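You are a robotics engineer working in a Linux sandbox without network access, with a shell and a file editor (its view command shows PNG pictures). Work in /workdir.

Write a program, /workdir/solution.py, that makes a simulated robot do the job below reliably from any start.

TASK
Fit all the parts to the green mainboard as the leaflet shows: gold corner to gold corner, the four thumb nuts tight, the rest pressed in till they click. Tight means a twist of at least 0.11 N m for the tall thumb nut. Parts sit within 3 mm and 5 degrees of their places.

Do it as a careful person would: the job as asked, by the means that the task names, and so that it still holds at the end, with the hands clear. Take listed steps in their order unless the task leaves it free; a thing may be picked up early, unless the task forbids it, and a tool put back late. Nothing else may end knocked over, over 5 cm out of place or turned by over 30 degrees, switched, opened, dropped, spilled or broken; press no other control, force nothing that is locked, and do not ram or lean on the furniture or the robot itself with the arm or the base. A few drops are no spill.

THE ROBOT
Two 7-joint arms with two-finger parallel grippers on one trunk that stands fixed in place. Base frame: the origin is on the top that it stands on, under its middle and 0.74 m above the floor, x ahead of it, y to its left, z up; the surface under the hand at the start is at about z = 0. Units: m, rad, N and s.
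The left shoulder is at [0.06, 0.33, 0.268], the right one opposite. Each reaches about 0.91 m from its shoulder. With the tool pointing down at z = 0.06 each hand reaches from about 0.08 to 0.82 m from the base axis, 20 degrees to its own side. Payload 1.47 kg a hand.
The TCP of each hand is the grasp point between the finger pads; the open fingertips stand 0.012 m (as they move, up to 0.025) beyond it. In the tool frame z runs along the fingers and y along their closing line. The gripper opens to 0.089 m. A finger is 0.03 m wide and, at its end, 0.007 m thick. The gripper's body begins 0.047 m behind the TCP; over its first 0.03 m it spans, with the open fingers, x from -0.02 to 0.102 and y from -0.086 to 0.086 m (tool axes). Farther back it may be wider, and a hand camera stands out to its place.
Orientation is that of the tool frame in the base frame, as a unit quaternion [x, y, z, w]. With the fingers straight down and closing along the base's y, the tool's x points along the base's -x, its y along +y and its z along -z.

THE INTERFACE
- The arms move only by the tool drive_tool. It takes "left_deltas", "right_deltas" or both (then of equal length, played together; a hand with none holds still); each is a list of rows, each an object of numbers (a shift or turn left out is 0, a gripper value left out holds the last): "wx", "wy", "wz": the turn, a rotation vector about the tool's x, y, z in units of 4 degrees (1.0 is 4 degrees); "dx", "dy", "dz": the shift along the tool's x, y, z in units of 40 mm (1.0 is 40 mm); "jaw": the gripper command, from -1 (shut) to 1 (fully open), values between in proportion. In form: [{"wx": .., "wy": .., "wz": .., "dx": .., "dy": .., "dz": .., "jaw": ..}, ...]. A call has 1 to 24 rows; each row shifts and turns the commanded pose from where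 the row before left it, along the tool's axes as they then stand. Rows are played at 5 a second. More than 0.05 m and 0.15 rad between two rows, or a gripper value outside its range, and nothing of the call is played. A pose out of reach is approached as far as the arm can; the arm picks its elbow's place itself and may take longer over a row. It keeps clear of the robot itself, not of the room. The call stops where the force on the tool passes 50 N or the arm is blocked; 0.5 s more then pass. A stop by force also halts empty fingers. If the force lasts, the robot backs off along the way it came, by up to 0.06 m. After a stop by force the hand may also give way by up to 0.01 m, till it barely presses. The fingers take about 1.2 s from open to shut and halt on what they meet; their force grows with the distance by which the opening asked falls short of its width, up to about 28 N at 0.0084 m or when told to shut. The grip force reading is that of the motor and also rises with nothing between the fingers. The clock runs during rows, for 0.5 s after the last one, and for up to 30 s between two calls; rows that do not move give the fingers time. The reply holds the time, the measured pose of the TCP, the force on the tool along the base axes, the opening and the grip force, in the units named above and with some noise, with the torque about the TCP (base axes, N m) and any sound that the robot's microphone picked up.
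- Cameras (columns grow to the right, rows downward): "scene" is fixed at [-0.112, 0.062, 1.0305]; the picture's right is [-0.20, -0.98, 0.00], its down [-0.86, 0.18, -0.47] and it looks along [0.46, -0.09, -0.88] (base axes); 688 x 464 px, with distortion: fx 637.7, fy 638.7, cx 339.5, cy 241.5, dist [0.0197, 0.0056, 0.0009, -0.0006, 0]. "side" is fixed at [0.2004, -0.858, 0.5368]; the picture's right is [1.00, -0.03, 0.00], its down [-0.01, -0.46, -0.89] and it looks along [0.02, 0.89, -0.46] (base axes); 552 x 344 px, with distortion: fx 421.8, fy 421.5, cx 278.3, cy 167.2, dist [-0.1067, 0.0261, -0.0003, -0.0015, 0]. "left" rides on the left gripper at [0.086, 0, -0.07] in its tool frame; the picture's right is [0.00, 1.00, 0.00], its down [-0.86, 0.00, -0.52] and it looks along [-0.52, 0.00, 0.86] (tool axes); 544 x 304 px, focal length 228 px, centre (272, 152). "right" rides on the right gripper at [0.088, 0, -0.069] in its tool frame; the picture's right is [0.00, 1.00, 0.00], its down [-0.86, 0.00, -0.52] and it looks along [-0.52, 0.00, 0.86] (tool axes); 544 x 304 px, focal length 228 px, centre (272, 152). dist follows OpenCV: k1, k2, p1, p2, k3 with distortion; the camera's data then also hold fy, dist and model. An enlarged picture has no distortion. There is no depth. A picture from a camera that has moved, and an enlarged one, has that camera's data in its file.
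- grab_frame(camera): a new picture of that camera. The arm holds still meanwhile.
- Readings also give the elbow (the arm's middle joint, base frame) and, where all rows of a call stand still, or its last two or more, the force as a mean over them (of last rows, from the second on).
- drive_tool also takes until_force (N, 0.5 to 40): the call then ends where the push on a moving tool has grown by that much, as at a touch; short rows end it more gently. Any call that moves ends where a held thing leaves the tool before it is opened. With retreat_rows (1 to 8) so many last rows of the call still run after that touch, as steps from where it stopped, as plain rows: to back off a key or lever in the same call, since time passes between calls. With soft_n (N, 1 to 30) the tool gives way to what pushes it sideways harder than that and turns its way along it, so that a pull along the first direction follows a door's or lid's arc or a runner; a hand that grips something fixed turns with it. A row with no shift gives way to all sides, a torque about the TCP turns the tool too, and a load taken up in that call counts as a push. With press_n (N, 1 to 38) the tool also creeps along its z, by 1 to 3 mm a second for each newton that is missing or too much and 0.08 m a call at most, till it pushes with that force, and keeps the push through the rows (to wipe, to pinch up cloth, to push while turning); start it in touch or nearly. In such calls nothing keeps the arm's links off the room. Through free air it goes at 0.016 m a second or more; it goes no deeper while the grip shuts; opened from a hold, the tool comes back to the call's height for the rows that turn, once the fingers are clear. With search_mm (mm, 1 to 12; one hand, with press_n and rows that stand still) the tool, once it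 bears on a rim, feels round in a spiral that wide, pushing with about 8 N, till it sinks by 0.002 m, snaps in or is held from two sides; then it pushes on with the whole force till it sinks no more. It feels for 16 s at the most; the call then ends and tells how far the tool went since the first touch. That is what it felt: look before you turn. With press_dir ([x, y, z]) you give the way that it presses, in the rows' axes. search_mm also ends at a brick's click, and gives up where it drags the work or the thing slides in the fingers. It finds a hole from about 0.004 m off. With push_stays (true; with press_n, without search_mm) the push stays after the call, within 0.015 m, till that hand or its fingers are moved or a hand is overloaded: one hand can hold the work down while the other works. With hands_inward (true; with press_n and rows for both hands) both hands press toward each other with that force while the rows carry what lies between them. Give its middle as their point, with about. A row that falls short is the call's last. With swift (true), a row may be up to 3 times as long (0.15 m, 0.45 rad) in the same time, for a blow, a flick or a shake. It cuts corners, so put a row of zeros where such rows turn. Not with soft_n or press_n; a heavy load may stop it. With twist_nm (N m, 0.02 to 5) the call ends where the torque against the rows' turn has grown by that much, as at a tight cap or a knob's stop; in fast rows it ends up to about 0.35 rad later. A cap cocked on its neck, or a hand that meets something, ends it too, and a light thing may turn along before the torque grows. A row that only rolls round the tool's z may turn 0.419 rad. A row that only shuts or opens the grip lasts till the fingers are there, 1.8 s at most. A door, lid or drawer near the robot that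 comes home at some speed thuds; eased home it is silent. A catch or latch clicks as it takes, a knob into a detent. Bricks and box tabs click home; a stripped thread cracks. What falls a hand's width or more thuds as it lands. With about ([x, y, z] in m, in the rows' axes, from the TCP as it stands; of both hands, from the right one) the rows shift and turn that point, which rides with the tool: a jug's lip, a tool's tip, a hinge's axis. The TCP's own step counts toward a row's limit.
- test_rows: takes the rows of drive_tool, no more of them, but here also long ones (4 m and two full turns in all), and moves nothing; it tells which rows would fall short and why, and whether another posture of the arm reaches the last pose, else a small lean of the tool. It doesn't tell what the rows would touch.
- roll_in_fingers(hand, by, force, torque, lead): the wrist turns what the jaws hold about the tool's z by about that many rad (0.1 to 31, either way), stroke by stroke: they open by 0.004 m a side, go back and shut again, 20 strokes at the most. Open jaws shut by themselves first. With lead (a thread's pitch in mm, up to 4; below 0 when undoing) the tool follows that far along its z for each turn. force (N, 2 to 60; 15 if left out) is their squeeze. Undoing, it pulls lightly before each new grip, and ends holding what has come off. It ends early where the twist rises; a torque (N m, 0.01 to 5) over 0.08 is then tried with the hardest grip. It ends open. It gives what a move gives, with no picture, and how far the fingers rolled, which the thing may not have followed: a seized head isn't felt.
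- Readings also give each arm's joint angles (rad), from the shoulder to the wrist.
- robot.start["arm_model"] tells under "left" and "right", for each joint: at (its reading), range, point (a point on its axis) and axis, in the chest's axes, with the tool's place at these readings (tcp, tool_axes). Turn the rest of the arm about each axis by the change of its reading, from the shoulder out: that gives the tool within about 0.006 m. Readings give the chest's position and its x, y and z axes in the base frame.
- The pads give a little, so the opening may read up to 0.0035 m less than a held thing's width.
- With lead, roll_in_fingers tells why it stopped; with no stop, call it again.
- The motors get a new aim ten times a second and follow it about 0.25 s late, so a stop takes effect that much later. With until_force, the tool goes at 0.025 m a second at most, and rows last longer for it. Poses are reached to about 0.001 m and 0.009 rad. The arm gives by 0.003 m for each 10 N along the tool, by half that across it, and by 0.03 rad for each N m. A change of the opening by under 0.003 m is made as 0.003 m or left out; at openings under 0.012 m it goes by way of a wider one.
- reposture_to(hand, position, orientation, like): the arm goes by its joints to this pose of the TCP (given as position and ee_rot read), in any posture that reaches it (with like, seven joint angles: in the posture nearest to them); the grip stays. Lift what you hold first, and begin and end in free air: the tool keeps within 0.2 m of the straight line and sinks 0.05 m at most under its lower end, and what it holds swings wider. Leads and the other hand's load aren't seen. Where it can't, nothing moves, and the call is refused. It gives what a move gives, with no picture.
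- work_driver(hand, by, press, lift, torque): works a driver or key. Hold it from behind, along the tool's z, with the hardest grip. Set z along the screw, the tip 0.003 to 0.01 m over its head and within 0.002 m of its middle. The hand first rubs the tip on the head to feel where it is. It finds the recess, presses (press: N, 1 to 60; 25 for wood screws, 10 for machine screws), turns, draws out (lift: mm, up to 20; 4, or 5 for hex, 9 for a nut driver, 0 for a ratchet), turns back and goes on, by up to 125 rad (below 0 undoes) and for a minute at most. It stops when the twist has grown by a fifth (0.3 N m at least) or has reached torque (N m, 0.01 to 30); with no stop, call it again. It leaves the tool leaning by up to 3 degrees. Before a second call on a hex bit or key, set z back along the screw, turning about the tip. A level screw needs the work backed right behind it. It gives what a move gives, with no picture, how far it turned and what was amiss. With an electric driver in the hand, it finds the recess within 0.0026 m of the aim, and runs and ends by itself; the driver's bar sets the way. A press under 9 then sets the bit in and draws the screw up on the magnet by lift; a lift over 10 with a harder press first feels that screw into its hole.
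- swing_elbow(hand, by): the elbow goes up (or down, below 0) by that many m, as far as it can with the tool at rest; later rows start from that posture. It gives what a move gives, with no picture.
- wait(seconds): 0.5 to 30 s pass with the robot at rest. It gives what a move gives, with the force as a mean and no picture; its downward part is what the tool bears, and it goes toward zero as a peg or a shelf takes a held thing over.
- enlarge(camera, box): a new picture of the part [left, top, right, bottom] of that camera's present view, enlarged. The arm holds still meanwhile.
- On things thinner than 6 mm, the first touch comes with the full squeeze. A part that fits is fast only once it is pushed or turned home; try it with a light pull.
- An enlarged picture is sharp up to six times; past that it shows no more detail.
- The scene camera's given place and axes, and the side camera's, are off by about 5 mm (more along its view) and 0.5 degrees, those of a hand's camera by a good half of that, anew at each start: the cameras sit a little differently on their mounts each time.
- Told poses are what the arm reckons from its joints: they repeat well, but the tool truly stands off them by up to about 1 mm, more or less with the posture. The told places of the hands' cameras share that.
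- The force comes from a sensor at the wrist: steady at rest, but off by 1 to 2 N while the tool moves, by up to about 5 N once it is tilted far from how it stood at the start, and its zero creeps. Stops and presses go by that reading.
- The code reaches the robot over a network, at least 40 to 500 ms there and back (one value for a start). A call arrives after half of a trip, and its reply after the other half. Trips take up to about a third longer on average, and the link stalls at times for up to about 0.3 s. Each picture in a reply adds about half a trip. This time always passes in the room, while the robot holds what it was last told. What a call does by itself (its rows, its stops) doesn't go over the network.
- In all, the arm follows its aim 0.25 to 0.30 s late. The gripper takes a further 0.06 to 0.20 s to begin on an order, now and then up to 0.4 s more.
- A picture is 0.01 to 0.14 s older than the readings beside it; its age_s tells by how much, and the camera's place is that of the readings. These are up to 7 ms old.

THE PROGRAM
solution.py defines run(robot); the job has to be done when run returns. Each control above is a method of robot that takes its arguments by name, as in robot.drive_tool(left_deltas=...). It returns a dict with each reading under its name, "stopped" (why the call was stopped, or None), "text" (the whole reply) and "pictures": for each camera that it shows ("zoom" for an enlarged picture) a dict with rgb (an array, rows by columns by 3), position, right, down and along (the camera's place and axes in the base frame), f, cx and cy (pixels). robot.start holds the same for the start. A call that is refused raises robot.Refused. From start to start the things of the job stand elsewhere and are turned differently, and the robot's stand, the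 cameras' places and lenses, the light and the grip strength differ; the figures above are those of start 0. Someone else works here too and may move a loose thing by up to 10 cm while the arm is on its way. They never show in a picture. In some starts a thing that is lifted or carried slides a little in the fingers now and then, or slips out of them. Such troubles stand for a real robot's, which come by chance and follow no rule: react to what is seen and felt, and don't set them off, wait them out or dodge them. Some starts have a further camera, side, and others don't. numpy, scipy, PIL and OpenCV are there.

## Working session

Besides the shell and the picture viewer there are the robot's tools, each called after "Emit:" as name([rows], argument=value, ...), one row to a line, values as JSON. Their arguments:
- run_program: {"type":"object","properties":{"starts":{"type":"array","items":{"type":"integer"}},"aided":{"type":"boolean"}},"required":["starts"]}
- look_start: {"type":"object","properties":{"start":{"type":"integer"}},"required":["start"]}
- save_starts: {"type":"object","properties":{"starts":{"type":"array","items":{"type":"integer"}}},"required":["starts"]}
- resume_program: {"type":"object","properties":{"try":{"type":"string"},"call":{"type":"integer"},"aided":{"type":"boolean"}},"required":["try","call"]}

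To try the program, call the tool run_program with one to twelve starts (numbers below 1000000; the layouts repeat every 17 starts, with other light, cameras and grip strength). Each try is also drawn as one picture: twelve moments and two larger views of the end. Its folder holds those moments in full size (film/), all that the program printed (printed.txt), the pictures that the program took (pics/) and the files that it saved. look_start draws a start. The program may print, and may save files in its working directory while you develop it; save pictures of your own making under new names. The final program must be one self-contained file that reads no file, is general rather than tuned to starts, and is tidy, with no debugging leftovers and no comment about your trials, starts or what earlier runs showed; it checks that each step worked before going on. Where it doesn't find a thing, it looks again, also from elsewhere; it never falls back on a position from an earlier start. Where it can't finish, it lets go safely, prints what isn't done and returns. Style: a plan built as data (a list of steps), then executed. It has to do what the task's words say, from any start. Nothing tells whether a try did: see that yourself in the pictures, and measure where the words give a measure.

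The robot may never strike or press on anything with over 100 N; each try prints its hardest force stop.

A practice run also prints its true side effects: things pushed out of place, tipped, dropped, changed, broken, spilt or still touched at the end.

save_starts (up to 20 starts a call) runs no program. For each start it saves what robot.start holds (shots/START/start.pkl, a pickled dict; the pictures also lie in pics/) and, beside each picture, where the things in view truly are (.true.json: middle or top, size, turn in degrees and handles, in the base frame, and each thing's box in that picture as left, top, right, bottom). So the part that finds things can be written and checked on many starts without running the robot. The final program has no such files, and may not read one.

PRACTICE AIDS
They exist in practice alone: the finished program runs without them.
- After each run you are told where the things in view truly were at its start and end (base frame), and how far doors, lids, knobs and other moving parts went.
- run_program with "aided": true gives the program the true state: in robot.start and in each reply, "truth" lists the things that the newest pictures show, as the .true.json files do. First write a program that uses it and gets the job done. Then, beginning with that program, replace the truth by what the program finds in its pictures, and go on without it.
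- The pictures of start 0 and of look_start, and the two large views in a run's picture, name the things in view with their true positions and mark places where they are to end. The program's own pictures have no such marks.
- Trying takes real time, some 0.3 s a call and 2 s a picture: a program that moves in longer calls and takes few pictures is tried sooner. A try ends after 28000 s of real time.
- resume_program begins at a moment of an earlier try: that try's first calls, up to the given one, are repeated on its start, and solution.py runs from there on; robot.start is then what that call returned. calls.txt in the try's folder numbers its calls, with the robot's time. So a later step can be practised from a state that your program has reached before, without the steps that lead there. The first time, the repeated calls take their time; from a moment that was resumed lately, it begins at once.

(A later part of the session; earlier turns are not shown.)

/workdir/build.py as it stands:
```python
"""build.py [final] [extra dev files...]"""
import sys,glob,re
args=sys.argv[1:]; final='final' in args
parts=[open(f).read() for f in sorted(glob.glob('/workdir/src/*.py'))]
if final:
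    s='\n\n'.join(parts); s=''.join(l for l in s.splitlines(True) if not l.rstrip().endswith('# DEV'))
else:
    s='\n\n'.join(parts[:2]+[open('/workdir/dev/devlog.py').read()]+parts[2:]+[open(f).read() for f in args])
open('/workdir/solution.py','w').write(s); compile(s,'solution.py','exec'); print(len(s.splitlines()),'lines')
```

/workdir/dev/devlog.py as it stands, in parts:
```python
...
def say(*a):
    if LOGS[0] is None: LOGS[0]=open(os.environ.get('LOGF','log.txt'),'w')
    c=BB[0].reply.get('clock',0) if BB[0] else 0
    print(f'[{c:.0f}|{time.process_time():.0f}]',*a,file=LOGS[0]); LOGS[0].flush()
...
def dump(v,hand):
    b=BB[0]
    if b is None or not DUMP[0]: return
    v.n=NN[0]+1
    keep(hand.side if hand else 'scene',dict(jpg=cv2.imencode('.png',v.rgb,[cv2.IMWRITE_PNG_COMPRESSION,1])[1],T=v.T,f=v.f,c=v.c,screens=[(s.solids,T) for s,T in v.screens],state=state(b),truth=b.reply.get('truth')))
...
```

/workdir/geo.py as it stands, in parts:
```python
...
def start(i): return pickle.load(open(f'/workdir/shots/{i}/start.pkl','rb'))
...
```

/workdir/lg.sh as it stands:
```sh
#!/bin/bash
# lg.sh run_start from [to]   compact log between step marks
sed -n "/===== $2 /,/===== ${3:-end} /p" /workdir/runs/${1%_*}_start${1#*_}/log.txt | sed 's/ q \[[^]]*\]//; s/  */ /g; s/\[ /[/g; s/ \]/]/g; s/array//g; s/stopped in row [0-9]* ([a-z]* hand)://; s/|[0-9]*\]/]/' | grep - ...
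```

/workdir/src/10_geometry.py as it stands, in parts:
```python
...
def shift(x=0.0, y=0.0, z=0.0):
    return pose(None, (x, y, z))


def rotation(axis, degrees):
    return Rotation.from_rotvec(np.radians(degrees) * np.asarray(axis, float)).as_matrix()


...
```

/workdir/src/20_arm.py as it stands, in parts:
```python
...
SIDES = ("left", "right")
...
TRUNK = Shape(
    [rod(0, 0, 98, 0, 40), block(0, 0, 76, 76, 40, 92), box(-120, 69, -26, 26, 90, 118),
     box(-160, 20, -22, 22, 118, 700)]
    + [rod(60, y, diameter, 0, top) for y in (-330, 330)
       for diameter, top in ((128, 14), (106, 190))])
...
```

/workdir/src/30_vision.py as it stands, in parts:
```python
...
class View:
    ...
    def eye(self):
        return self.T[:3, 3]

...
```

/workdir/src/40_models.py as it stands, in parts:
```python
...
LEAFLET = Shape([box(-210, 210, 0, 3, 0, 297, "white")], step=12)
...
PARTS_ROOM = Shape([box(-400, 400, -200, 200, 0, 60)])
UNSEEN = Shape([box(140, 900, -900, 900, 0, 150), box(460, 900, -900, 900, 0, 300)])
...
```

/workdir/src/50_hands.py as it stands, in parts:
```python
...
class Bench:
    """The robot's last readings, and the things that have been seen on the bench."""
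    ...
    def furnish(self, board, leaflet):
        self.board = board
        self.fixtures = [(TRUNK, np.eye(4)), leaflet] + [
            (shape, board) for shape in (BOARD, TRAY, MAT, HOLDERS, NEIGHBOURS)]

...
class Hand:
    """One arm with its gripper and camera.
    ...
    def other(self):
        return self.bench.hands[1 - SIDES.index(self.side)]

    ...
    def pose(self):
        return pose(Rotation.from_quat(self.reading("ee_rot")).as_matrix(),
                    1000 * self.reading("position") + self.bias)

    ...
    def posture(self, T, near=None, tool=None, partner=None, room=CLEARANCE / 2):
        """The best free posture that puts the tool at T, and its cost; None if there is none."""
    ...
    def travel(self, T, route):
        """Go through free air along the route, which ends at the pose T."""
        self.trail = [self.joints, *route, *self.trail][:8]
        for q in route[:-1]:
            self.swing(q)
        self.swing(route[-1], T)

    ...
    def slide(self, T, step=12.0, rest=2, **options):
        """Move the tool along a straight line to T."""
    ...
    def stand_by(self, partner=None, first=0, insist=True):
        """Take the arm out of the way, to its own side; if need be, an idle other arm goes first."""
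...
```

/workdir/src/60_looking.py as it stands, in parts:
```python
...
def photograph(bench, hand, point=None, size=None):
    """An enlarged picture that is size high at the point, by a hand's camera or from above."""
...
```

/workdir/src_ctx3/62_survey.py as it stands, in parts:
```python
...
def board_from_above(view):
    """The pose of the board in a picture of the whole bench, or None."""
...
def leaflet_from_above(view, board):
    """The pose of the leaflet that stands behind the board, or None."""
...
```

View /workdir/runs/017_start4/film.png

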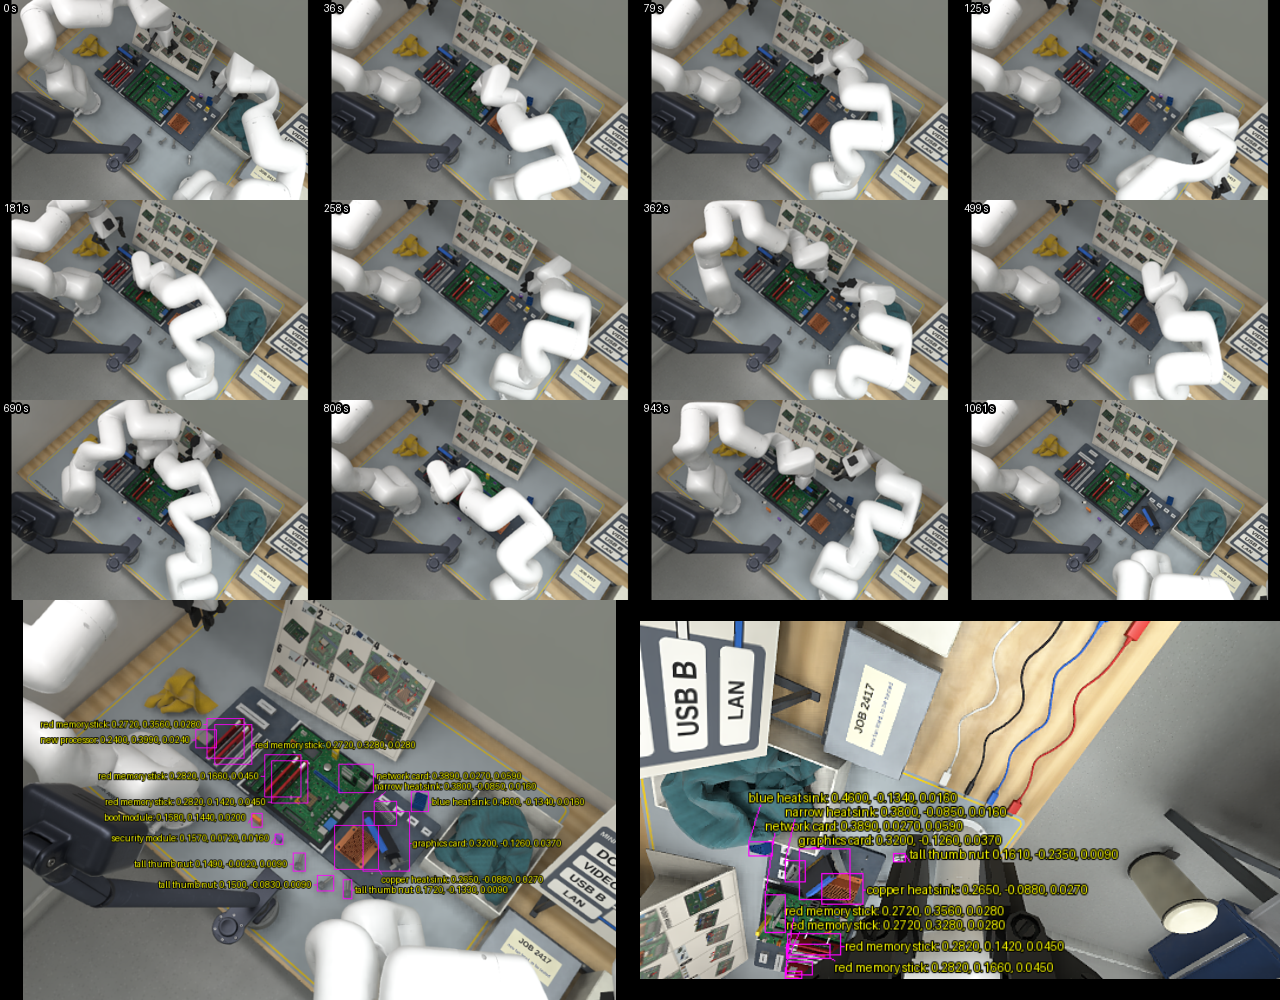

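```bash
cd /workdir && for s in 2 4 5 7 9; do echo "== $s"; grep -E "=====|DOWN|CHECK|PRESSED" runs/017_start$s/log.txt | sed 's/  */ /g; s/\[ /[/g; s/ \]/]/g; s/\[[0-9]*|[0-9]*\]//' | awk '/=====/{printf "\n%s: ",$2} /DOWN/{gsub(/\]/,"",$3); printf "%s(%s) ",$3,substr($2,2)} /CHECK/{printf "CHECK "} /PRESSED/{printf "PRESSED %s ",$2}'; echo; done; ./lg.sh 017_1 15 16 | sed -n 1,48p | grep -v ANCHOR | cut -c1-170
```

```text
== 2

8: 1.73(0.47) CHECK 
9: 1.7(0.85) CHECK 
12: 7.24(0.12) 7.12(0.31) 5.07(0.41) 8.01(1.1) 5.95(1.83) 7.14(0.41) 
13: 5.95(0.32) CHECK 
14: 6.9(0.29) 6.5(0.35) 6.5(0.34) 7.03(0.68) 6.95(0.32) 7.87(2.5) 
15: 7.44(0.44) 7.4(0.27) 7.36(0.35) 7.24(0.18) 7.12(0.67) 7.74(2.75) 7.22(0.07) 7.28(0.06) 6.93(0.16) 6.55(0.6) 7.05(0.47) 7.61(1.97) 7.48(0.34) 8.6(0.21) 6.8(2.89) 6.86(0.64) 7.91(2.1) 9.56(1.91) 
16: 6.84(0.43) 6.53(0.97) 8.33(2.07) 6.51(1.45) 6.48(0.56) 8.27(2.63) 6.84(0.53) 6.08(1.21) 8.15(2.97) 6.27(0.98) 6.47(1.12) 8.19(2.66) 
17: 
end: 
== 4

8: 1.74(0.9) CHECK 
9: 3.83(1.) 3.52(0.86) CHECK 
12: 7.11(0.65) 8.31(0.61) 8.41(0.71) 8.63(0.83) 7.6(2.78) 6.84(1.47) 6.74(0.8) 8.16(0.23) 7.03(1.52) 6.82(0.79) 7.09(2.04) 8.53(0.66) 
13: 6.04(0.37) CHECK 
14: 21.15(4.3) 21.01(8.41) 21.2(8.52) 23.97(20.08) 23.89(19.66) 22.58(19.55) 
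15: 7.55(0.45) 7.21(0.28) 7.(0.14) 7.19(0.29) 7.55(0.13) 7.17(0.18) 7.2(0.37) 6.33(0.78) 7.3(0.32) 6.7(0.94) 7.86(2.72) 8.81(0.47) 7.42(0.56) 7.79(0.11) 7.17(1.16) 9.08(0.23) 8.7(0.46) 7.65(2.51) 
16: 6.03(0.95) 6.73(0.26) 7.92(2.55) 6.22(0.14) 6.47(1.04) 6.06(0.45) 6.91(0.83) 8.27(1.71) 7.32(0.71) 8.34(1.45) 6.64(1.37) 7.44(1.26) 
17: 2.15(0.29) CHECK 
end: 
== 5

8: 1.41(0.8) CHECK 
9: 
12: 8.14(0.83) 7.57(0.02) 7.09(0.52) 7.14(1.28) 7.61(2.41) 7.15(0.17) 
13: 6.42(0.11) CHECK 
14: 7.37(0.27) 7.53(0.06) 8.95(0.32) 7.26(0.39) 7.05(0.75) 7.37(0.13) 9.07(0.48) 7.49(0.29) 6.87(0.09) 7.63(1.75) 7.96(2.97) 8.87(2.17) 
15: 9.21(0.73) 8.41(2.17) 6.62(2.24) 9.37(1.42) 8.35(1.3) 7.93(0.8) 7.6(0.35) 7.24(0.26) 7.44(0.36) 7.22(0.54) 6.97(0.76) 8.75(0.66) 
16: 5.97(0.4) 6.18(0.41) 6.14(0.99) 8.05(2.87) 8.15(0.85) 6.64(1.17) 6.12(0.96) 6.27(0.5) 6.04(0.55) 8.05(1.17) 8.1(0.72) 8.18(3.12) 
17: 1.84(0.68) CHECK 
end: 
== 7

8: 3.63(1.28) CHECK 
9: 5.16(0.17) 1.24(0.29) CHECK 
12: 
13: 5.93(0.71) CHECK 
14: 
15: 9.88(0.55) 9.89(0.56) 8.67(0.67) 8.27(0.77) 10.02(1.43) 9.24(0.42) 7.62(0.73) 7.36(0.15) 6.99(0.44) 7.98(0.23) 7.39(0.85) 8.97(1.06) 7.42(0.13) 7.31(0.41) 7.57(0.36) 7.2(0.38) 7.35(0.53) 6.89(0.42) 
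16: 6.26(0.7) 6.4(0.53) 8.32(2.22) 6.63(0.93) 6.87(0.51) 8.73(2.65) 6.99(0.49) 7.09(0.57) 6.46(1.06) 8.05(2.94) 6.7(0.71) 8.47(2.38) 
17: 2.06(0.65) CHECK 
end: 
== 9

8: 1.51(0.38) CHECK 
9: 1.75(1.02) CHECK 
12: 7.26(0.12) 6.86(0.64) 7.53(0.55) 8.13(1.52) 7.42(0.59) 7.23(0.68) 7.52(0.38) 7.36(1.05) 7.28(0.12) 7.63(0.37) 7.97(3.04) 8.72(0.23) 
13: 6.58(0.21) CHECK 
14: 8.55(0.25) 8.26(0.59) 8.31(2.31) 7.87(0.53) 7.53(2.42) 8.25(1.63) 8.31(0.81) 8.29(0.5) 8.56(1.32) 8.13(1.53) 8.91(1.82) 8.81(1.03) 
15: 7.37(0.09) 8.67(0.2) 7.3(0.4) 7.07(0.34) 7.71(2.24) 7.25(1.43) 6.97(0.4) 6.9(0.48) 7.6(0.24) 6.98(0.43) 7.85(2.7) 6.99(0.68) 7.53(0.29) 7.29(0.43) 7.38(0.43) 7.52(2.23) 7.(0.42) 8.96(0.54) 
16: 6.34(0.52) 5.91(0.65) 6.43(0.39) 6.28(0.82) 8.15(2.47) 6.3(0.14) 5.79(0.44) 6.2(0.65) 8.37(1.54) 6.63(0.61) 8.28(2.51) 7.18(0.54) 5.78(0.15) 6.32(0.78) 6.25(0.49) 7.77(1.44) 5.5(0.67) 7.81(2.78) 
17: 8.63(0.43) 8.61(0.51) 8.25(0.97) 8.33(1.21) 8.41(1.54) 8.34(0.9) 8.37(0.94) 8.29(0.75) 8.52(1.37) 8.08(1.28) 8.62(2.71) 8.17(2.52) 1.79(0.57) CHECK 
end: 
[788] ===== 15 clock 788.1 pic 130
[790] . l [-444.1 -133.9 183.] e [-0.1 0. -0.] 0.2 F [-0.3 -0.5 0.2] w31.5 
[792] . l [-311.2 21.1 380.4] e [-0. -0.3 0.4] 0.3 F [-1. -0.2 0.1] w31.5 
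[795] . r [629. 173.3 719.4] e [-0.2 0.4 -0.4] 0.2 F [1.3 -2.6 8.5] w32.0 
[797] . r [338.1 268.8 408.9] e [-1.3 0. -1.3] 0.4 F [0.2 -1.2 4.6] w32.0 
[799] . r [167.5 71. 142.8] e [1.1 1.2 0.6] 0.3 F [-0.7 -1. -0.3] w32.0 
[804] . r [161.1 85.2 142.7] e [0.4 0.2 0.] 0.3 F [-0.7 0.1 0.3] w32.0 
[804] PIN boot module [0.54 0.54 0.52 0.45 0.32 0.3] -> 0.54 [175.7 84.6 10.5] r[-6.3 -0.4 179.5]
[804] PICK right c0.6 ['Site', 'Site'] tilt 4/0 9.0 [21.0, 18.0] [0. 0. 26.2]
[808] . r [161.2 85.3 142.7] e [0.5 0.3 0.] 0.3 F [-0.6 0.2 0.3] w20.7 
[809] . r [168.4 85. 116.7] e [0. 0.2 -0.] 0.2 F [-0.3 0.4 0.2] w20.7 
[809] CONFIRM 0.85 [0.88 0.92 0.9] [0.22 0.44 -0.15]
[814] . r [172. 84.4 62.] e [0.2 -0.4 0.1] 0.2 F [-0.3 -0.2 0.1] w20.7 
[816] . r [172. 84.5 62.1] e [0.2 -0.3 0.2] 0.3 F [-0.4 -0.1 0.2] w9.2 
[818] . r [172.1 84.9 76.4] e [0.3 0.1 0.5] 0.2 F [-0.5 -0.2 0.] w9.2 
[819] . r [172.3 84.2 106.6] e [0.5 -0.6 0.7] 0.1 F [-0.4 -0.7 0.1] w9.2 
[822] . r [-99.7 -23.9 161.8] e [0.8 0.4 -0.1] 0.3 F [-0.7 -0.5 0.] w8.7 
[824] . r [-99.2 55.9 102.2] e [0.6 -0.1 0.2] 0.3 F [-0.5 -0.5 0.] w8.7 
[827] . l [75.2 150.1 243.6] e [-1.1 0.2 -0.1] 0.1 F [-0.4 -0.9 -0.7] w31.5 
[827] INSPECT 0.62 0.68 [([0.76, 0.83, 0.42]), ([0.69, 0.92, 0.79])] moved [0.94 -1.22 -0.99] [0.09 4.4 -0.05] [-102.7 55.6 51.9] r[-7. 0.2 -179.7] 135
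[827] SEAT 0.0 18.0
[831] . r [-100.4 57.5 102.] e [-0.2 0.3 -0.2] 0.2 F [-0.5 -0.1 0.3] w8.7 
[833] . r [-100.5 57.2 90.] e [-0.3 -0. -0.] 0.2 F [-0.6 -0.8 0.7] w8.7 
[833] INSPECT 0.59 0.61 [([0.68, 0.85, 0.43]), ([0.66, 0.8 , 0.7])] moved [-1.21 0.15 -0.33] [-1.13 -0.11 -0.15] [-99. 56.9 40.1] r[0.3 2. -179.6] 137
[836] . r [-101.3 57.1 87.7] e [0. -0.3 0.1] 0.2 F [-0.6 -0.6 0.5] w8.7 
[839] . r [-101.4 57.1 86.1] e [-0.1 -0.3 13.4] 0.2 F [-0.8 -0.7 1.] w8.7  TOUCH 
[839] DOWN [0.31 7.41 0.23] [-100.1 55.7 36.2] r[0.1 -0.1 179.8] 6.900000000000002
[840] . r [-101.8 58.2 89.2] e [-0.5 0.8 -0.4] 0.4 F [-0.6 -0.3 -0.1] w8.7 
[840] INSPECT 0.66 0.64 [([0.66, 0.8 , 0.42]), ([0.71, 0.9 , 0.7])] moved [-0.06 -0.23 0.01] [-0.3 -0.13 0.03] [-100.4 56.9 39.3] r[0.1 0.8 -179.7] 139
[844] . r [-101.6 57.8 87.8] e [-0.2 0.5 0.2] 0.4 F [-1.5 -2. 2.4] w8.7 
[846] . r [-101.6 57.7 85.9] e [-0.2 0.4 13.2] 0.3 F [-0.8 -0.7 1.6] w8.7  TOUCH 
[846] DOWN [0.16 7.22 0.3] [-100.1 55.9 36.] r[0.2 -0.1 -179.7] 6.900000000000002
[848] . r [-101.6 57.6 89.2] e [-0.2 -0.2 -0.4] 0.4 F [-0.4 -0.6 -0.3] w8.7 
[848] INSPECT 0.58 0.58 [([0.72, 0.89, 0.55]), ([0.52, 0.76, 0.53])] moved [0.06 1.25 -0.03] [2.27 -0.01 -0.95] [-100. 55.8 39.4] r[0.4 -3.7 -179.4] 141
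[851] . r [-101.8 56.3 87.8] e [-0.1 -0.6 0.3] 0.4 F [-2.4 -1.6 1.6] w8.7 
[853] . r [-101.8 56.4 87.7] e [-0.1 -0.5 15.1] 0.6 F [-1.5 -1.1 1.] w8.7  TOUCH 
[853] DOWN [0.29 9.07 0.65] [-100.1 56.3 37.9] r[-0.7 0.6 179.8] 6.900000000000002
[855] . r [-101. 56. 89.9] e [0.3 0.2 0.4] 0.6 F [-0.5 -0.5 0.3] w8.7 
[855] INSPECT 0.65 0.70 [([0.72, 0.89, 0.54]), ([0.79, 0.81, 0.65])] moved [0.4 0.5 0.29] [1.96 -0.02 0.6] [-100.5 56.1 39.8] r[0.7 2.2 179.2] 143
[858] . r [-100.6 55.9 87.9] e [0.1 0.8 0.1] 0.6 F [-0.3 -0.3 0.7] w8.7 
```

```bash
cd /workdir && ls runs/009_start14 | head -50; cat dev/e2.py | head -60; cut -c1-200 runs/009_start14/log.txt | head -70
```

```text
calls.txt
film
film.png
log.txt
pics
printed.txt
solution.py
def plug(e,h,name,src,dst,top,w,yaw,zs,zd,mode,depth=14,open_=None,off=(0,0)):
    log('=====',name,mode,off)
    open_=open_ or w+14
    g=top-depth+tip(w)
    e.jaw(h,open_)
    if not e.repo(h,e.tool(*src,zs+g+70,yaw)): return
    e.go(h,e.tool(*src,zs+g,yaw),step=10,still=2)
    e.jaw(h,0)
    e.go(h,e.tool(*src,zs+g+70,yaw),step=12,still=1)
    if not e.repo(h,e.tool(*dst,zd+g+60,yaw)): return
    dst=np.add(dst,off)
    e.go(h,e.tool(*dst,zd+g+12,yaw),step=12,still=2)
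    log('  seated tcp z',zd+g)
    e.go(h,e.tool(*dst,zd+g-4,yaw),step=2,until_force=3,tag='touch')
    if mode=='soft':
        for f in (6,12,18,24): e.call(h,'press',6,press_n=f,soft_n=1.5)
    if mode=='search':
        e.call(h,'press',6,press_n=22,search_mm=3)
    if mode=='plain':
        for f in (6,9,12,15,18,21,24): e.call(h,'press',5,press_n=f)
    if mode=='light':
        e.call(h,'press',5,press_n=5)
    if mode=='until':
        e.go(h,e.pose(h)@shift(0,0,24),step=1.5,until_force=22,tag='push')
    e.jaw(h,open_); e.text()
    P=e.pose(h); e.go(h,e.cmd[h]@shift(0,0,-35),still=2); log('  commanded was deeper by',(inverse(P)@e.pose(h))[:3,3]+[0,0,35])
    e.jaw(h,0)
    e.repo(h,e.tool(*(dst-off),zd+top+25+15,yaw))
    log('  seated top tcp z',zd+top+tip(0))
    e.go(h,e.tool(*(dst-off),zd+top+25-3,yaw),step=2,until_force=3,tag='toptouch')
    for f in (10,20,32): e.call(h,'toppress',5,press_n=f)
    e.go(h,e.cmd[h]@shift(0,0,-60),still=2)
    e.repo(h,e.tool(*dst,140,yaw))
    if mode=='light' or off!=(0,0): e.zoom(h,apply(e.W,(*dst,35)),80,name+'_done')
def run(robot):
    e=Ex(robot,origin(robot)); k=tuple(e.W[:2,3]); log(k)
    mode={(320,60):'soft',(320,110):'search',(320,10):'plain',(270,60):'light',(320,-40):'until'}[k]
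    e.repo('right',pose(None,(300,-350,250))@turn(X,180))
    plug(e,'left','stick',(-161.6,-48.5),(-33,-38),32,6.6,90,12,29,mode,depth=12,open_=18)
    plug(e,'left','stick',(-189.6,-48.5),(-57,-38),32,6.6,90,12,29,mode,depth=12,open_=18,off=(2.5,0) if mode=='search' else (0,0))
    e.repo('left',pose(None,(300,420,250))@turn(X,180))
    plug(e,'right','boot',(173.7,84.7),(-100,56),39,9,180,11,29,mode,off=(2,2) if mode=='search' else (0,0))
    plug(e,'right','key',(261.8,84.9),(5,94),46,9,180,11,29,mode)
(np.float64(320.0), np.float64(60.0))
[3.7] repo r at [410.3 -20.5 249.9] err [-0.5 -0.3 -0.1] [ 0.23 -0.23 -0.23] F [ 0.1 -0.1  0. ] Tq [0.02 0.01 0.  ] w 88.9 g 0.0 q [-0.03 -0.86 -0.04  2.66 -0.03  1.34 -0.05] stop=None
===== stick soft (0, 0)
[6.0] jaw 18 l at [-29.4  61.3 288. ]  F [ 0.1 -0.2 -0.1] Tq [0.02 0.02 0.  ] w 17.6 g 0.0 q [ 0.84 -0.26 -0.18  2.14 -0.05  1.26 -2.46] stop=None
[10.5] repo l at [-161.9  -48.1  127.2] err [0.4 0.3 0.5] [-0.23  0.11  0.23] F [ 0.1 -0.2  0.3] Tq [0.03 0.02 0.  ] w 17.6 g 0.0 q [ 0.41 -0.73  0.06  2.96  0.06  0.92  0.43] stop=None
[13.4] go l at [-161.7  -48.5   56.7] err [ 0.   0.1 -0. ] [-0.23  0.23  0.23] F [ 0.  -0.1  0.2] Tq [0.02 0.   0.  ] w 17.6 g 0.1 q [ 0.41 -0.47  0.08  3.05  0.07  0.56  0.42] stop=None
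   TEXT left joints allow a turn about the tool's z of: [4.363, -2.967]
[15.1] jaw 0 l at [-161.7  -48.5   56.7]  F [0.1 0.1 0.3] Tq [0.   0.01 0.  ] w 6.8 g 26.8 q [ 0.41 -0.47  0.08  3.05  0.07  0.56  0.42] stop=None
[17.5] go l at [-162.   -48.9  127.1] err [-0.4  0.4  0.4] [-0.23  0.23  0.23] F [-0.1  0.  -0.2] Tq [ 0.   -0.02 -0.01] w 6.8 g 26.8 q [ 0.41 -0.74  0.07  2.96  0.06  0.92  0.42] stop=None
   TEXT left joints allow a turn about the tool's z of: [4.538, -3.491]
[19.2] repo l at [-32.3 -37.8 133.5] err [ 0.2 -0.7 -0.2] [-0.11  0.23  0.11] F [-0.2  0.1 -0.2] Tq [-0.01 -0.02  0.  ] w 6.8 g 26.7 q [ 0.77 -0.35  0.05  2.69  0.03  0.81  0.8 ] stop=None
[21.4] go l at [-32.9 -38.2  86. ] err [-0.2 -0.1  0.3] [-0.23  0.11  0.11] F [-0.3  0.1 -0.2] Tq [-0.01 -0.05  0.  ] w 6.8 g 27.2 q [ 0.76 -0.23  0.06  2.74  0.03  0.62  0.8 ] stop=None
   TEXT left joints allow a turn about the tool's z of: [4.014, -2.967]
  seated tcp z 73.70383898777123
[23.9] touch l at [-32.6 -37.9  75.1] err [ 0.1 -0.4  5.4] [-0.23  0.23  0.11] F [ 0.1 -0.6  0.4] Tq [-0.03  0.   -0.04] w 6.8 g 26.6 q [ 0.76 -0.19  0.07  2.75  0.03  0.58  0.8 ] stop=stopped in row 
   TEXT left joints allow a turn about the tool's z of: [4.014, -2.967] | stopped in row 7 (left hand): the force on the tool changed by as much as was asked; the commanded pose now lies on the row's 
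[26.2] press {'press_n': 6, 'soft_n': 1.5} l at [-32.3 -37.9  75. ]  F [0.1 0.8 4.5] Tq [0.02 0.01 0.  ] w 6.8 g 26.8 q [ 0.76 -0.19  0.07  2.75  0.03  0.58  0.8 ] stop=None
   TEXT left joints allow a turn about the tool's z of: [4.014, -2.967]
[28.5] press {'press_n': 12, 'soft_n': 1.5} l at [-32.3 -37.9  74.9]  F [-0.6  0.5 10.4] Tq [ 0.    0.01 -0.02] w 6.8 g 26.3 q [ 0.76 -0.19  0.07  2.76  0.03  0.57  0.8 ] stop=None
   TEXT left joints allow a turn about the tool's z of: [4.014, -2.967]
[30.7] press {'press_n': 18, 'soft_n': 1.5} l at [-32.4 -38.3  73.8]  F [-0.7  0.6 16.1] Tq [ 0.01  0.02 -0.02] w 6.8 g 26.2 q [ 0.75 -0.19  0.07  2.75  0.03  0.57  0.8 ] stop=None
   TEXT left joints allow a turn about the tool's z of: [4.014, -2.269] | heard: snap
[33.0] press {'press_n': 24, 'soft_n': 1.5} l at [-32.4 -38.3  73.8]  F [ 0.3  2.5 24.3] Tq [ 0.09  0.08 -0.04] w 6.8 g 27.2 q [ 0.75 -0.19  0.07  2.76  0.03  0.57  0.8 ] stop=None
   TEXT left joints allow a turn about the tool's z of: [4.014, -2.269]
[35.1] jaw 18 l at [-32.5 -38.3  73.7]  F [0.1 0.1 0.3] Tq [-0.01  0.01  0.  ] w 18.0 g 0.1 q [ 0.75 -0.19  0.07  2.76  0.03  0.57  0.8 ] stop=None
   TEXT left joints allow a turn about the tool's z of: [4.014, -2.967]
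[36.9] go l at [-36.7 -42.7  97.1] err [ -4.94   3.96 -13.  ] [ 0.34  0.23 -0.  ] F [ 0.  -0.1  0.2] Tq [0.01 0.   0.  ] w 18.0 g 0.1 q [ 0.75 -0.28  0.07  2.75  0.04  0.68  0.79] stop=None
   TEXT left joints allow a turn about the tool's z of: [4.712, -2.967]
  commanded was deeper by [-4.39 -4.07 11.58]
[38.6] jaw 0 l at [-36.7 -42.7  97. ]  F [-0.1  0.   0.3] Tq [ 0.   -0.01  0.  ] w 0.0 g 21.6 q [ 0.75 -0.28  0.07  2.75  0.04  0.68  0.79] stop=None
[39.9] repo l at [-33.  -37.9 100.7] err [ 0.1  0.  -0.3] [0.11 0.   0.23] F [-0.4  0.3  0.1] Tq [-0.05 -0.04  0.01] w 0.0 g 21.9 q [ 0.75 -0.27  0.07  2.73  0.03  0.69  0.8 ] stop=None
  seated top tcp z 85.25863986500215
[42.9] toptouch l at [-32.7 -37.9  85.4] err [ 0.1 -0.3  2.4] [ 0.23 -0.    0.23] F [-0.3  0.6  0.9] Tq [-0.02  0.    0.01] w 0.0 g 21.8 q [ 0.74 -0.22  0.08  2.74  0.03  0.62  0.8 ] stop=stopped in r
   TEXT left joints allow a turn about the tool's z of: [4.014, -2.967] | stopped in row 9 (left hand): the force on the tool changed by as much as was asked; the commanded pose now lies on the row's 
[45.1] toppress {'press_n': 10} l at [-32.5 -37.7  85.3]  F [-3.1  0.8  7.7] Tq [-0.05  0.08  0.01] w 0.0 g 21.3 q [ 0.74 -0.22  0.08  2.74  0.03  0.62  0.8 ] stop=None
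   TEXT left joints allow a turn about the tool's z of: [4.014, -2.967]
[47.2] toppress {'press_n': 20} l at [-32.4 -37.6  85.2]  F [-7.1  5.1 20.1] Tq [0.05 0.17 0.  ] w 0.0 g 21.3 q [ 0.74 -0.22  0.08  2.74  0.03  0.62  0.8 ] stop=None
   TEXT left joints allow a turn about the tool's z of: [4.014, -2.967]
[49.3] toppress {'press_n': 32} l at [-32.2 -37.5  85.2]  F [-11.2   9.   31.1] Tq [ 0.15  0.18 -0.04] w 0.0 g 21.0 q [ 0.74 -0.22  0.08  2.74  0.03  0.62  0.8 ] stop=None
   TEXT left joints allow a turn about the tool's z of: [4.014, -2.967]
[51.3] go l at [-33.5 -38.6 132.9] err [ -0.7    1.04 -12.5 ] [-0.11  0.   -0.11] F [0.1 0.3 0.4] Tq [-0.04  0.    0.  ] w 0.0 g 22.5 q [ 0.74 -0.35  0.08  2.69  0.04  0.81  0.79] stop=None
   TEXT left joints allow a turn about the tool's z of: [4.712, -2.967]
[52.6] repo l at [-32.8 -38.  139.9] err [ 0.  -0.2 -0.1] [0.11 0.   0.23] F [0.  0.4 0.2] Tq [-0.06 -0.01  0.  ] w 0.0 g 22.2 q [ 0.74 -0.37  0.08  2.68  0.04  0.83  0.79] stop=None
===== stick soft (0, 0)
[54.3] jaw 18 l at [-32.9 -38.2 139.6]  F [0.  0.2 0.2] Tq [-0.03 -0.01  0.  ] w 18.0 g 0.1 q [ 0.74 -0.37  0.08  2.68  0.04  0.83  0.79] stop=None
[56.0] repo l at [-189.3  -48.5  126.4] err [ 0.  -0.3 -0.3] [-0.11  0.    0.23] F [0.1 0.  0.3] Tq [-0.01  0.02  0.  ] w 18.0 g 0.2 q [ 0.37 -0.8  -0.01  2.99 -0.01  0.95  0.37] stop=None
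[58.9] go l at [-189.8  -48.8   56.6] err [-0.3  0.2 -0.1] [ 0.11 -0.    0.11] F [-0.1  0.   0.3] Tq [ 0.   -0.01  0.  ] w 18.0 g 0.1 q [ 0.37 -0.53 -0.01  3.09 -0.01  0.58  0.37] stop=None
   TEXT left joints allow a turn about the tool's z of: [4.189, -2.967]
[60.6] jaw 0 l at [-189.7  -48.7   56.6]  F [ 0.1 -0.2  0.4] Tq [0.04 0.   0.  ] w 6.8 g 26.9 q [ 0.37 -0.53 -0.01  3.09 -0.01  0.58  0.37] stop=None
[63.0] go l at [-189.9  -49.   126.9] err [-0.5  0.3  0.2] [ 0.11 -0.    0.11] F [-0.1  0.  -0.1] Tq [ 0.   -0.01  0.  ] w 6.8 g 26.6 q [ 0.37 -0.8  -0.    2.99 -0.    0.95  0.37] stop=None
   TEXT left joints allow a turn about the tool's z of: [4.363, -3.665]
[64.7] repo l at [-56.6 -38.  134.2] err [ 0.  -0.4  0.5] [ 0.11 -0.    0.11] F [-0.1  0.2 -0.2] Tq [-0.03 -0.01  0.  ] w 6.8 g 26.7 q [ 0.72 -0.42  0.05  2.74  0.03  0.83  0.75] stop=None
[67.0] go l at [-57.2 -38.2  85.5] err [-0.2  0.2 -0.2] [ 0.11 -0.    0.11] F [ 0.   0.  -0.2] Tq [0.   0.   0.01] w 6.8 g 27.0 q [ 0.71 -0.29  0.06  2.8   0.03  0.63  0.75] stop=None
   TEXT left joints allow a turn about the tool's z of: [4.538, -3.142]
  seated tcp z 73.70383898777123
[69.3] touch l at [-56.6 -37.8  77.6] err [ 0.2 -0.4  7.9] [ 0.11 -0.    0.11] F [-0.2 -0.2  0.6] Tq [ 0.01 -0.01  0.  ] w 6.8 g 27.5 q [ 0.71 -0.26  0.07  2.8   0.03  0.59  0.75] stop=stopped in row 
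   TEXT left joints allow a turn about the tool's z of: [4.538, -3.142] | stopped in row 7 (left hand): the force on the tool changed by as much as was asked; the commanded pose now lies on the row's 
[71.5] press {'press_n': 6, 'soft_n': 1.5} l at [-56.4 -38.3  74.9]  F [-2.4  0.9  6.2] Tq [0.01 0.04 0.03] w 6.8 g 26.7 q [ 0.71 -0.25  0.06  2.81  0.03  0.59  0.74] stop=None
   TEXT left joints allow a turn about the tool's z of: [4.538, -2.443]
[73.8] press {'press_n': 12, 'soft_n': 1.5} l at [-56.4 -38.5  74.8]  F [-0.9 -0.1 10.9] Tq [-0.05  0.02  0.  ] w 6.8 g 26.9 q [ 0.71 -0.25  0.06  2.81  0.04  0.58  0.74] stop=None
   TEXT left joints allow a turn about the tool's z of: [4.538, -2.443]
[76.1] press {'press_n': 18, 'soft_n': 1.5} l at [-56.1 -38.9  73.9]  F [-0.9  0.2 17.1] Tq [-0.02  0.21  0.03] w 6.8 g 26.5 q [ 0.71 -0.25  0.06  2.81  0.04  0.57  0.74] stop=None
   TEXT left joints allow a turn about the tool's z of: [4.014, -2.443] | heard: snap
[78.3] press {'press_n': 24, 'soft_n': 1.5} l at [-56.1 -38.9  73.8]  F [ 0.9  0.9 22.4] Tq [ 0.04  0.11 -0.01] w 6.8 g 27.0 q [ 0.71 -0.25  0.07  2.82  0.04  0.57  0.74] stop=None
   TEXT left joints allow a turn about the tool's z of: [4.014, -2.443]
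[80.4] jaw 18 l at [-57.5 -39.2  73.4]  F [0.3 2.9 1.3] Tq [-0.02 -0.01  0.01] w 17.6 g 0.1 q [ 0.7  -0.25  0.07  2.82  0.04  0.57  0.74] stop=None
   TEXT left joints allow a turn about the tool's z of: [4.014, -2.443]
[82.3] go l at [-60.1 -43.2  96.9] err [ -5.4    3.57 -15.7 ] [-0.    0.34  0.23] F [-0.1  0.3  0.3] Tq [-0.05 -0.01  0.  ] w 18.0 g 0.1 q [ 0.7  -0.34  0.07  2.8   0.04  0.69  0.74] stop=None
   TEXT left joints allow a turn about the tool's z of: [4.538, -3.142]
  commanded was deeper by [-3.94 -2.48 11.48]
```

```bash
cd /workdir && for s in 14 3 10; do echo "#### $s"; sed -n '/===== boot/,$p' runs/009_start$s/log.txt | grep -E "=====|touch|\] press|snap|seated tcp|push" | sed 's/ Tq.*//; s/ err.*F/ F/; s/TEXT.*heard/heard/; s/  */ /g' | cut -c1-110; done
```

```text
#### 14
===== boot soft (0, 0)
 seated tcp z 78.81559996935178
[118.6] touch r at [-99.5 56.5 86. ] F [ 0.1 -1.2 -0.3]
[120.8] press {'press_n': 6, 'soft_n': 1.5} r at [-99.3 56.5 84.4] F [-0.1 -2.5 4.6]
[123.1] press {'press_n': 12, 'soft_n': 1.5} r at [-98.8 56.3 82. ] F [ 0.4 -1.1 9.3]
[125.3] press {'press_n': 18, 'soft_n': 1.5} r at [-98.9 56.3 77.8] F [-0.7 -3.2 16.9]
 heard: snap
[127.6] press {'press_n': 24, 'soft_n': 1.5} r at [-98.7 56.4 77.7] F [-0.1 -0.4 22.1]
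[137.7] toptouch r at [-100.7 56.6 92.4] F [0.2 0.1 0.3]
===== key soft (0, 0)
 seated tcp z 85.81559996935178
[166.1] touch r at [ 5.4 94.2 94.1] F [ 0.2 -0.6 -0.8]
[168.4] press {'press_n': 6, 'soft_n': 1.5} r at [ 5.4 94.5 91.3] F [-0.4 -1.4 3.9]
[170.7] press {'press_n': 12, 'soft_n': 1.5} r at [ 5.1 94.7 85.7] F [-0.7 -1.7 9.8]
 heard: snap
[172.9] press {'press_n': 18, 'soft_n': 1.5} r at [ 5.3 94.8 85.5] F [-0.4 -1.4 16.3]
[175.2] press {'press_n': 24, 'soft_n': 1.5} r at [ 5.5 94.8 85.4] F [-0.9 -1.5 23. ]
[185.1] toptouch r at [ 4.9 94.3 99.1] F [ 0.5 -0.5 0. ]
#### 3
===== boot light (0, 0)
 seated tcp z 78.81559996935178
[96.2] touch r at [-99.5 55.9 86.3] F [-0.5 -0.4 0.4]
[98.0] press {'press_n': 5} r at [-99.5 55.9 84.5] F [-1.8 -2.4 5.4]
[106.2] toptouch r at [-99.9 56.4 99.2] F [0. 0. 0.7]
 heard: snap
===== key light (0, 0)
 seated tcp z 85.81559996935178
[133.2] touch r at [ 5.2 94.4 94.8] F [-0.2 -0.3 -0.2]
[135.1] press {'press_n': 5} r at [ 5. 94.5 92.6] F [-1.5 -2. 4.7]
[143.3] toptouch r at [ 4.3 94. 105.6] F [ 0. -0.2 0. ]
 heard: snap
#### 10
===== boot until (0, 0)
 seated tcp z 78.81559996935178
[89.5] touch r at [-99.5 56.4 88.6] F [-0.6 -0.9 -0.6]
[92.8] push r at [-99. 56.4 80.5] F [ 0. -1.1 1.5]
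 heard: snap | stopped in row 13 (right hand): the force on the tool changed by as much as was asked; the comm
[100.7] toptouch r at [-100.2 56.1 92.4] F [ 0.3 -0.1 0.5]
===== key until (0, 0)
 seated tcp z 85.81559996935178
[124.1] touch r at [ 5.5 93.6 92.8] F [ 0.5 -0.3 -0.8]
[127.3] push r at [ 4.9 94.8 85.8] F [-0.3 -0.8 0.9]
 heard: snap | stopped in row 13 (right hand): the force on the tool changed by as much as was asked; the comm
[135.2] toptouch r at [ 5. 94.6 99.2] F [ 0. -0.2 0.7]
```

```bash
cd /workdir && grep -n -i "refus" runs/017_start*/calls.txt | cut -c1-300 | head -8; grep -B2 "SETBACK the robot refused" runs/017_start*/log.txt | sed 's/  */ /g; s/\[ /[/g; s/ \]/]/g; s/runs.017_start//; s/.log.txt//; s/ e \[.*w[0-9.]* q/ q/; s/the robot refused reposture_to: it found no way there; nothing moved/REFUSED/' | cut -c1-150 | head -90
```

```text
1-[49|3] VIEW right 2.5 1
1-[51|3] . r [48.8 -50. 126.7] q [0.7 0.5 0.6 1.7 -0.3 1.5 0.3] 
1:[51|3] SETBACK REFUSED 9
--
1-[767|84] . r [708.8 -133.2 399.7] q [-0.6 -0.6 -0.3 2.1 -0.2 1.7 0.2] 
1-[772|84] . l [74.7 -103.7 226.3] q [-0.1 -0.8 0.6 2.8 1.3 1.5 1.8] 
1:[772|84] SETBACK REFUSED 130
1-[776|85] . l [-194.4 -129.2 110.1] q [-1.6 -0.8 1.1 2.9 0.8 1.8 0.6] 
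1:[776|85] SETBACK REFUSED 130
--
1-[1042|99] SETBACK the boot module does not go in 178
1-[1044|99] . l [-311.3 21.6 379.8] q [-0.3 -0.6 0. 2.1 0. 1.6 0.] 
1:[1044|99] SETBACK REFUSED 178
1:[1044|99] SETBACK REFUSED 178
1:[1044|99] SETBACK REFUSED 178
--
1-[1162|105] . l [-311.1 21.7 380.1] q [-0.3 -0.6 0. 2.1 -0. 1.6 0.] 
1-[1164|105] . r [-85.9 -74.7 270.1] q [0.8 0.3 0.7 1.6 -0.5 1.3 1.5] 
1:[1164|105] SETBACK REFUSED 206
--
1-[1276|110] SETBACK the boot module does not go in 234
1-[1278|110] . l [-311.8 21.2 380.7] q [-0.2 -0.6 -0.1 2.1 -0. 1.6 0.1] 
1:[1278|111] SETBACK REFUSED 234
1:[1278|111] SETBACK REFUSED 234
1:[1278|111] SETBACK REFUSED 234
1:[1278|111] SETBACK REFUSED 234
--
2-[252|56] VIEW right 2.4 2
2-[258|56] . r [523.4 -92.1 534.1] q [-0.6 -0.6 -0.3 1.6 -3. -1.7 2.4] 
2:[258|56] SETBACK REFUSED 44
--
2-[961|112] . l [110.8 55.2 200.5] q [-0.5 -0.3 1.1 2.4 1.4 1.1 -0.4] 
2-[963|112] . l [-362.1 70.5 380.1] q [-0.5 -0.6 0.1 2.1 0.1 1.6 -0.] 
2:[963|112] SETBACK REFUSED 185
2:[963|112] SETBACK REFUSED 185
--
4-[38|3] VIEW right 2.4 1
4-[40|3] . r [37.9 -37.1 144.] q [0.7 0.4 0.5 1.8 -0.3 1.4 0.2] 
4:[40|3] SETBACK REFUSED 9
--
5-[158|40] VIEW right 4.4 1
5-[161|40] . r [-169.9 -13.9 219.6] q [0.5 0.6 0.9 1.5 -0.4 1.3 -0.4] 
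5:[161|40] SETBACK REFUSED 32
--
5-[164|41] . r [-192.4 -18.2 272.6] q [1.1 0.6 0.2 1.1 0. 1.5 1.2] 
5-[164|41] VIEW right 4.3 1
5:[164|41] SETBACK REFUSED 33
--
5-[204|47] . r [-190.3 -48.5 78.5] q [0.7 0.7 0.7 1.6 -0.6 1. -1.5] 
5-[206|47] . r [-189.7 -48.7 108.3] q [0.7 0.7 0.7 1.6 -0.5 1. -1.5] 
5:[206|47] SETBACK REFUSED 36
5:[206|47] SETBACK REFUSED 36
5:[206|47] SETBACK REFUSED 36
5:[206|48] SETBACK REFUSED 36
--
7-[482|107] . r [138.9 -101.5 139.6] q [1.5 -0.3 0.1 2.9 1.6 -0.5 -0.2] 
7-[484|107] . r [273.9 -131.6 164.] q [2. 0.3 0.1 2.8 2.2 -1.2 0.] 
7:[484|107] SETBACK REFUSED 66
--
9-[1110|121] . l [-359.4 70.2 380.2] q [-0. -0.6 -0.2 2.1 -0.1 1.6 0.2] 
9-[1112|121] . r [42.4 28.5 326.1] q [-0.1 -0.4 0.9 2. 0.3 1.4 -0.8] 
9:[1112|121] SETBACK REFUSED 225
9:[1112|121] SETBACK REFUSED 225
9:[1112|121] SETBACK REFUSED 225
```

```bash
cd /workdir && sed -n 20,32p runs/017_start1/calls.txt | cut -c1-420; grep -c . runs/017_start1/calls.txt; tail -5 runs/017_start1/calls.txt | cut -c1-400; ls runs/017_start1 | grep -v pkl
```

```text
20 41.3 s enlarge
21 45.7 s reposture_to
22 46.1 s enlarge
23 48.7 s reposture_to
24 49.1 s enlarge
25 51.4 s reposture_to
26 53.0 s drive_tool
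27 56.1 s drive_tool
28 59.5 s reposture_to
29 59.8 s enlarge
30 63.5 s reposture_to
31 63.9 s enlarge
32 67.3 s reposture_to
709
705 1275.6 s drive_tool
706 1278.2 s reposture_to
707 1282.3 s reposture_to
708 1284.7 s reposture_to
709 1287.4 s reposture_to
calls.txt
film
film.png
log.txt
pics
printed.txt
solution.py
state_12.pk
state_13.pk
state_14.pk
state_15.pk
state_16.pk
state_17.pk
state_8.pk
state_9.pk
state_end.pk
```

```bash
cd /workdir && cat > dev/e4.py <<'EOF'
REC=[]
_swing=Hand.swing
_call=Bench.call
def call(self,control,**a):
    if control!='reposture_to': return _call(self,control,**a)
    h=self.hands[SIDES.index(a['hand'])]; r=dict(side=h.side,a=h.joints,b=np.array(a['like']),o=h.other.joints,w=h.width,t=self.reply['clock'])
    try:
        out=_call(self,control,**a); r.update(ok=True,got=h.joints,dt=self.reply['clock']-r['t'],stop=out['stopped']); return out
    except Setback as e:
        r.update(ok=False,why=str(e)); raise
    finally: REC.append(r)
Bench.call=call
def run(robot):
    b=Bench(robot); BB[0]=b
    for hand in b.hands: hand.slide(shift(z=max(400 - hand.pose[2, 3], 0)) @ hand.aim, step=30, rest=0)
    b.fixtures=[(TRUNK,np.eye(4)),(UNSEEN,np.eye(4))]
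    for hand in b.hands: hand.stand_by()
    above=photograph(b,None); B=board_from_above(above); b.furnish(B,(LEAFLET,leaflet_from_above(above,B))); b.fixtures.append((PARTS_ROOM,B))
    rng=np.random.default_rng(int(1e4*robot.start['left_position'][0]+1e5*robot.start['right_position'][0])); b.rng=rng
    n=0
    while b.reply['clock']<330 and n<900:
        n+=1; hand=b.hands[(int(b.reply['clock'])//60+int(B[1,3]>50))%2]; s=1 if hand.side=='left' else -1
        try:
            hand.other.stand_by()
            p=np.array([rng.uniform(110,380),s*rng.uniform(-260,250),rng.uniform(100,220)])
            T=pose(rotation(Z,rng.uniform(0,360))@rotation(Y,rng.choice([0,0,15,30,50,70]))@rotation(Z,rng.uniform(0,360))@rotation(X,180),p)
            f=hand.posture(T)
            route=f and f[1]<3.5 and hand.route(f[0],20)
            if route: hand.travel(T,route)
        except Setback as e: say('SETBACK',e)
    pickle.dump(REC,open('rec.pk','wb')); print(len(REC),sum(not r['ok'] for r in REC))
EOF
python build.py dev/e4.py
```

```text
2520 lines
```

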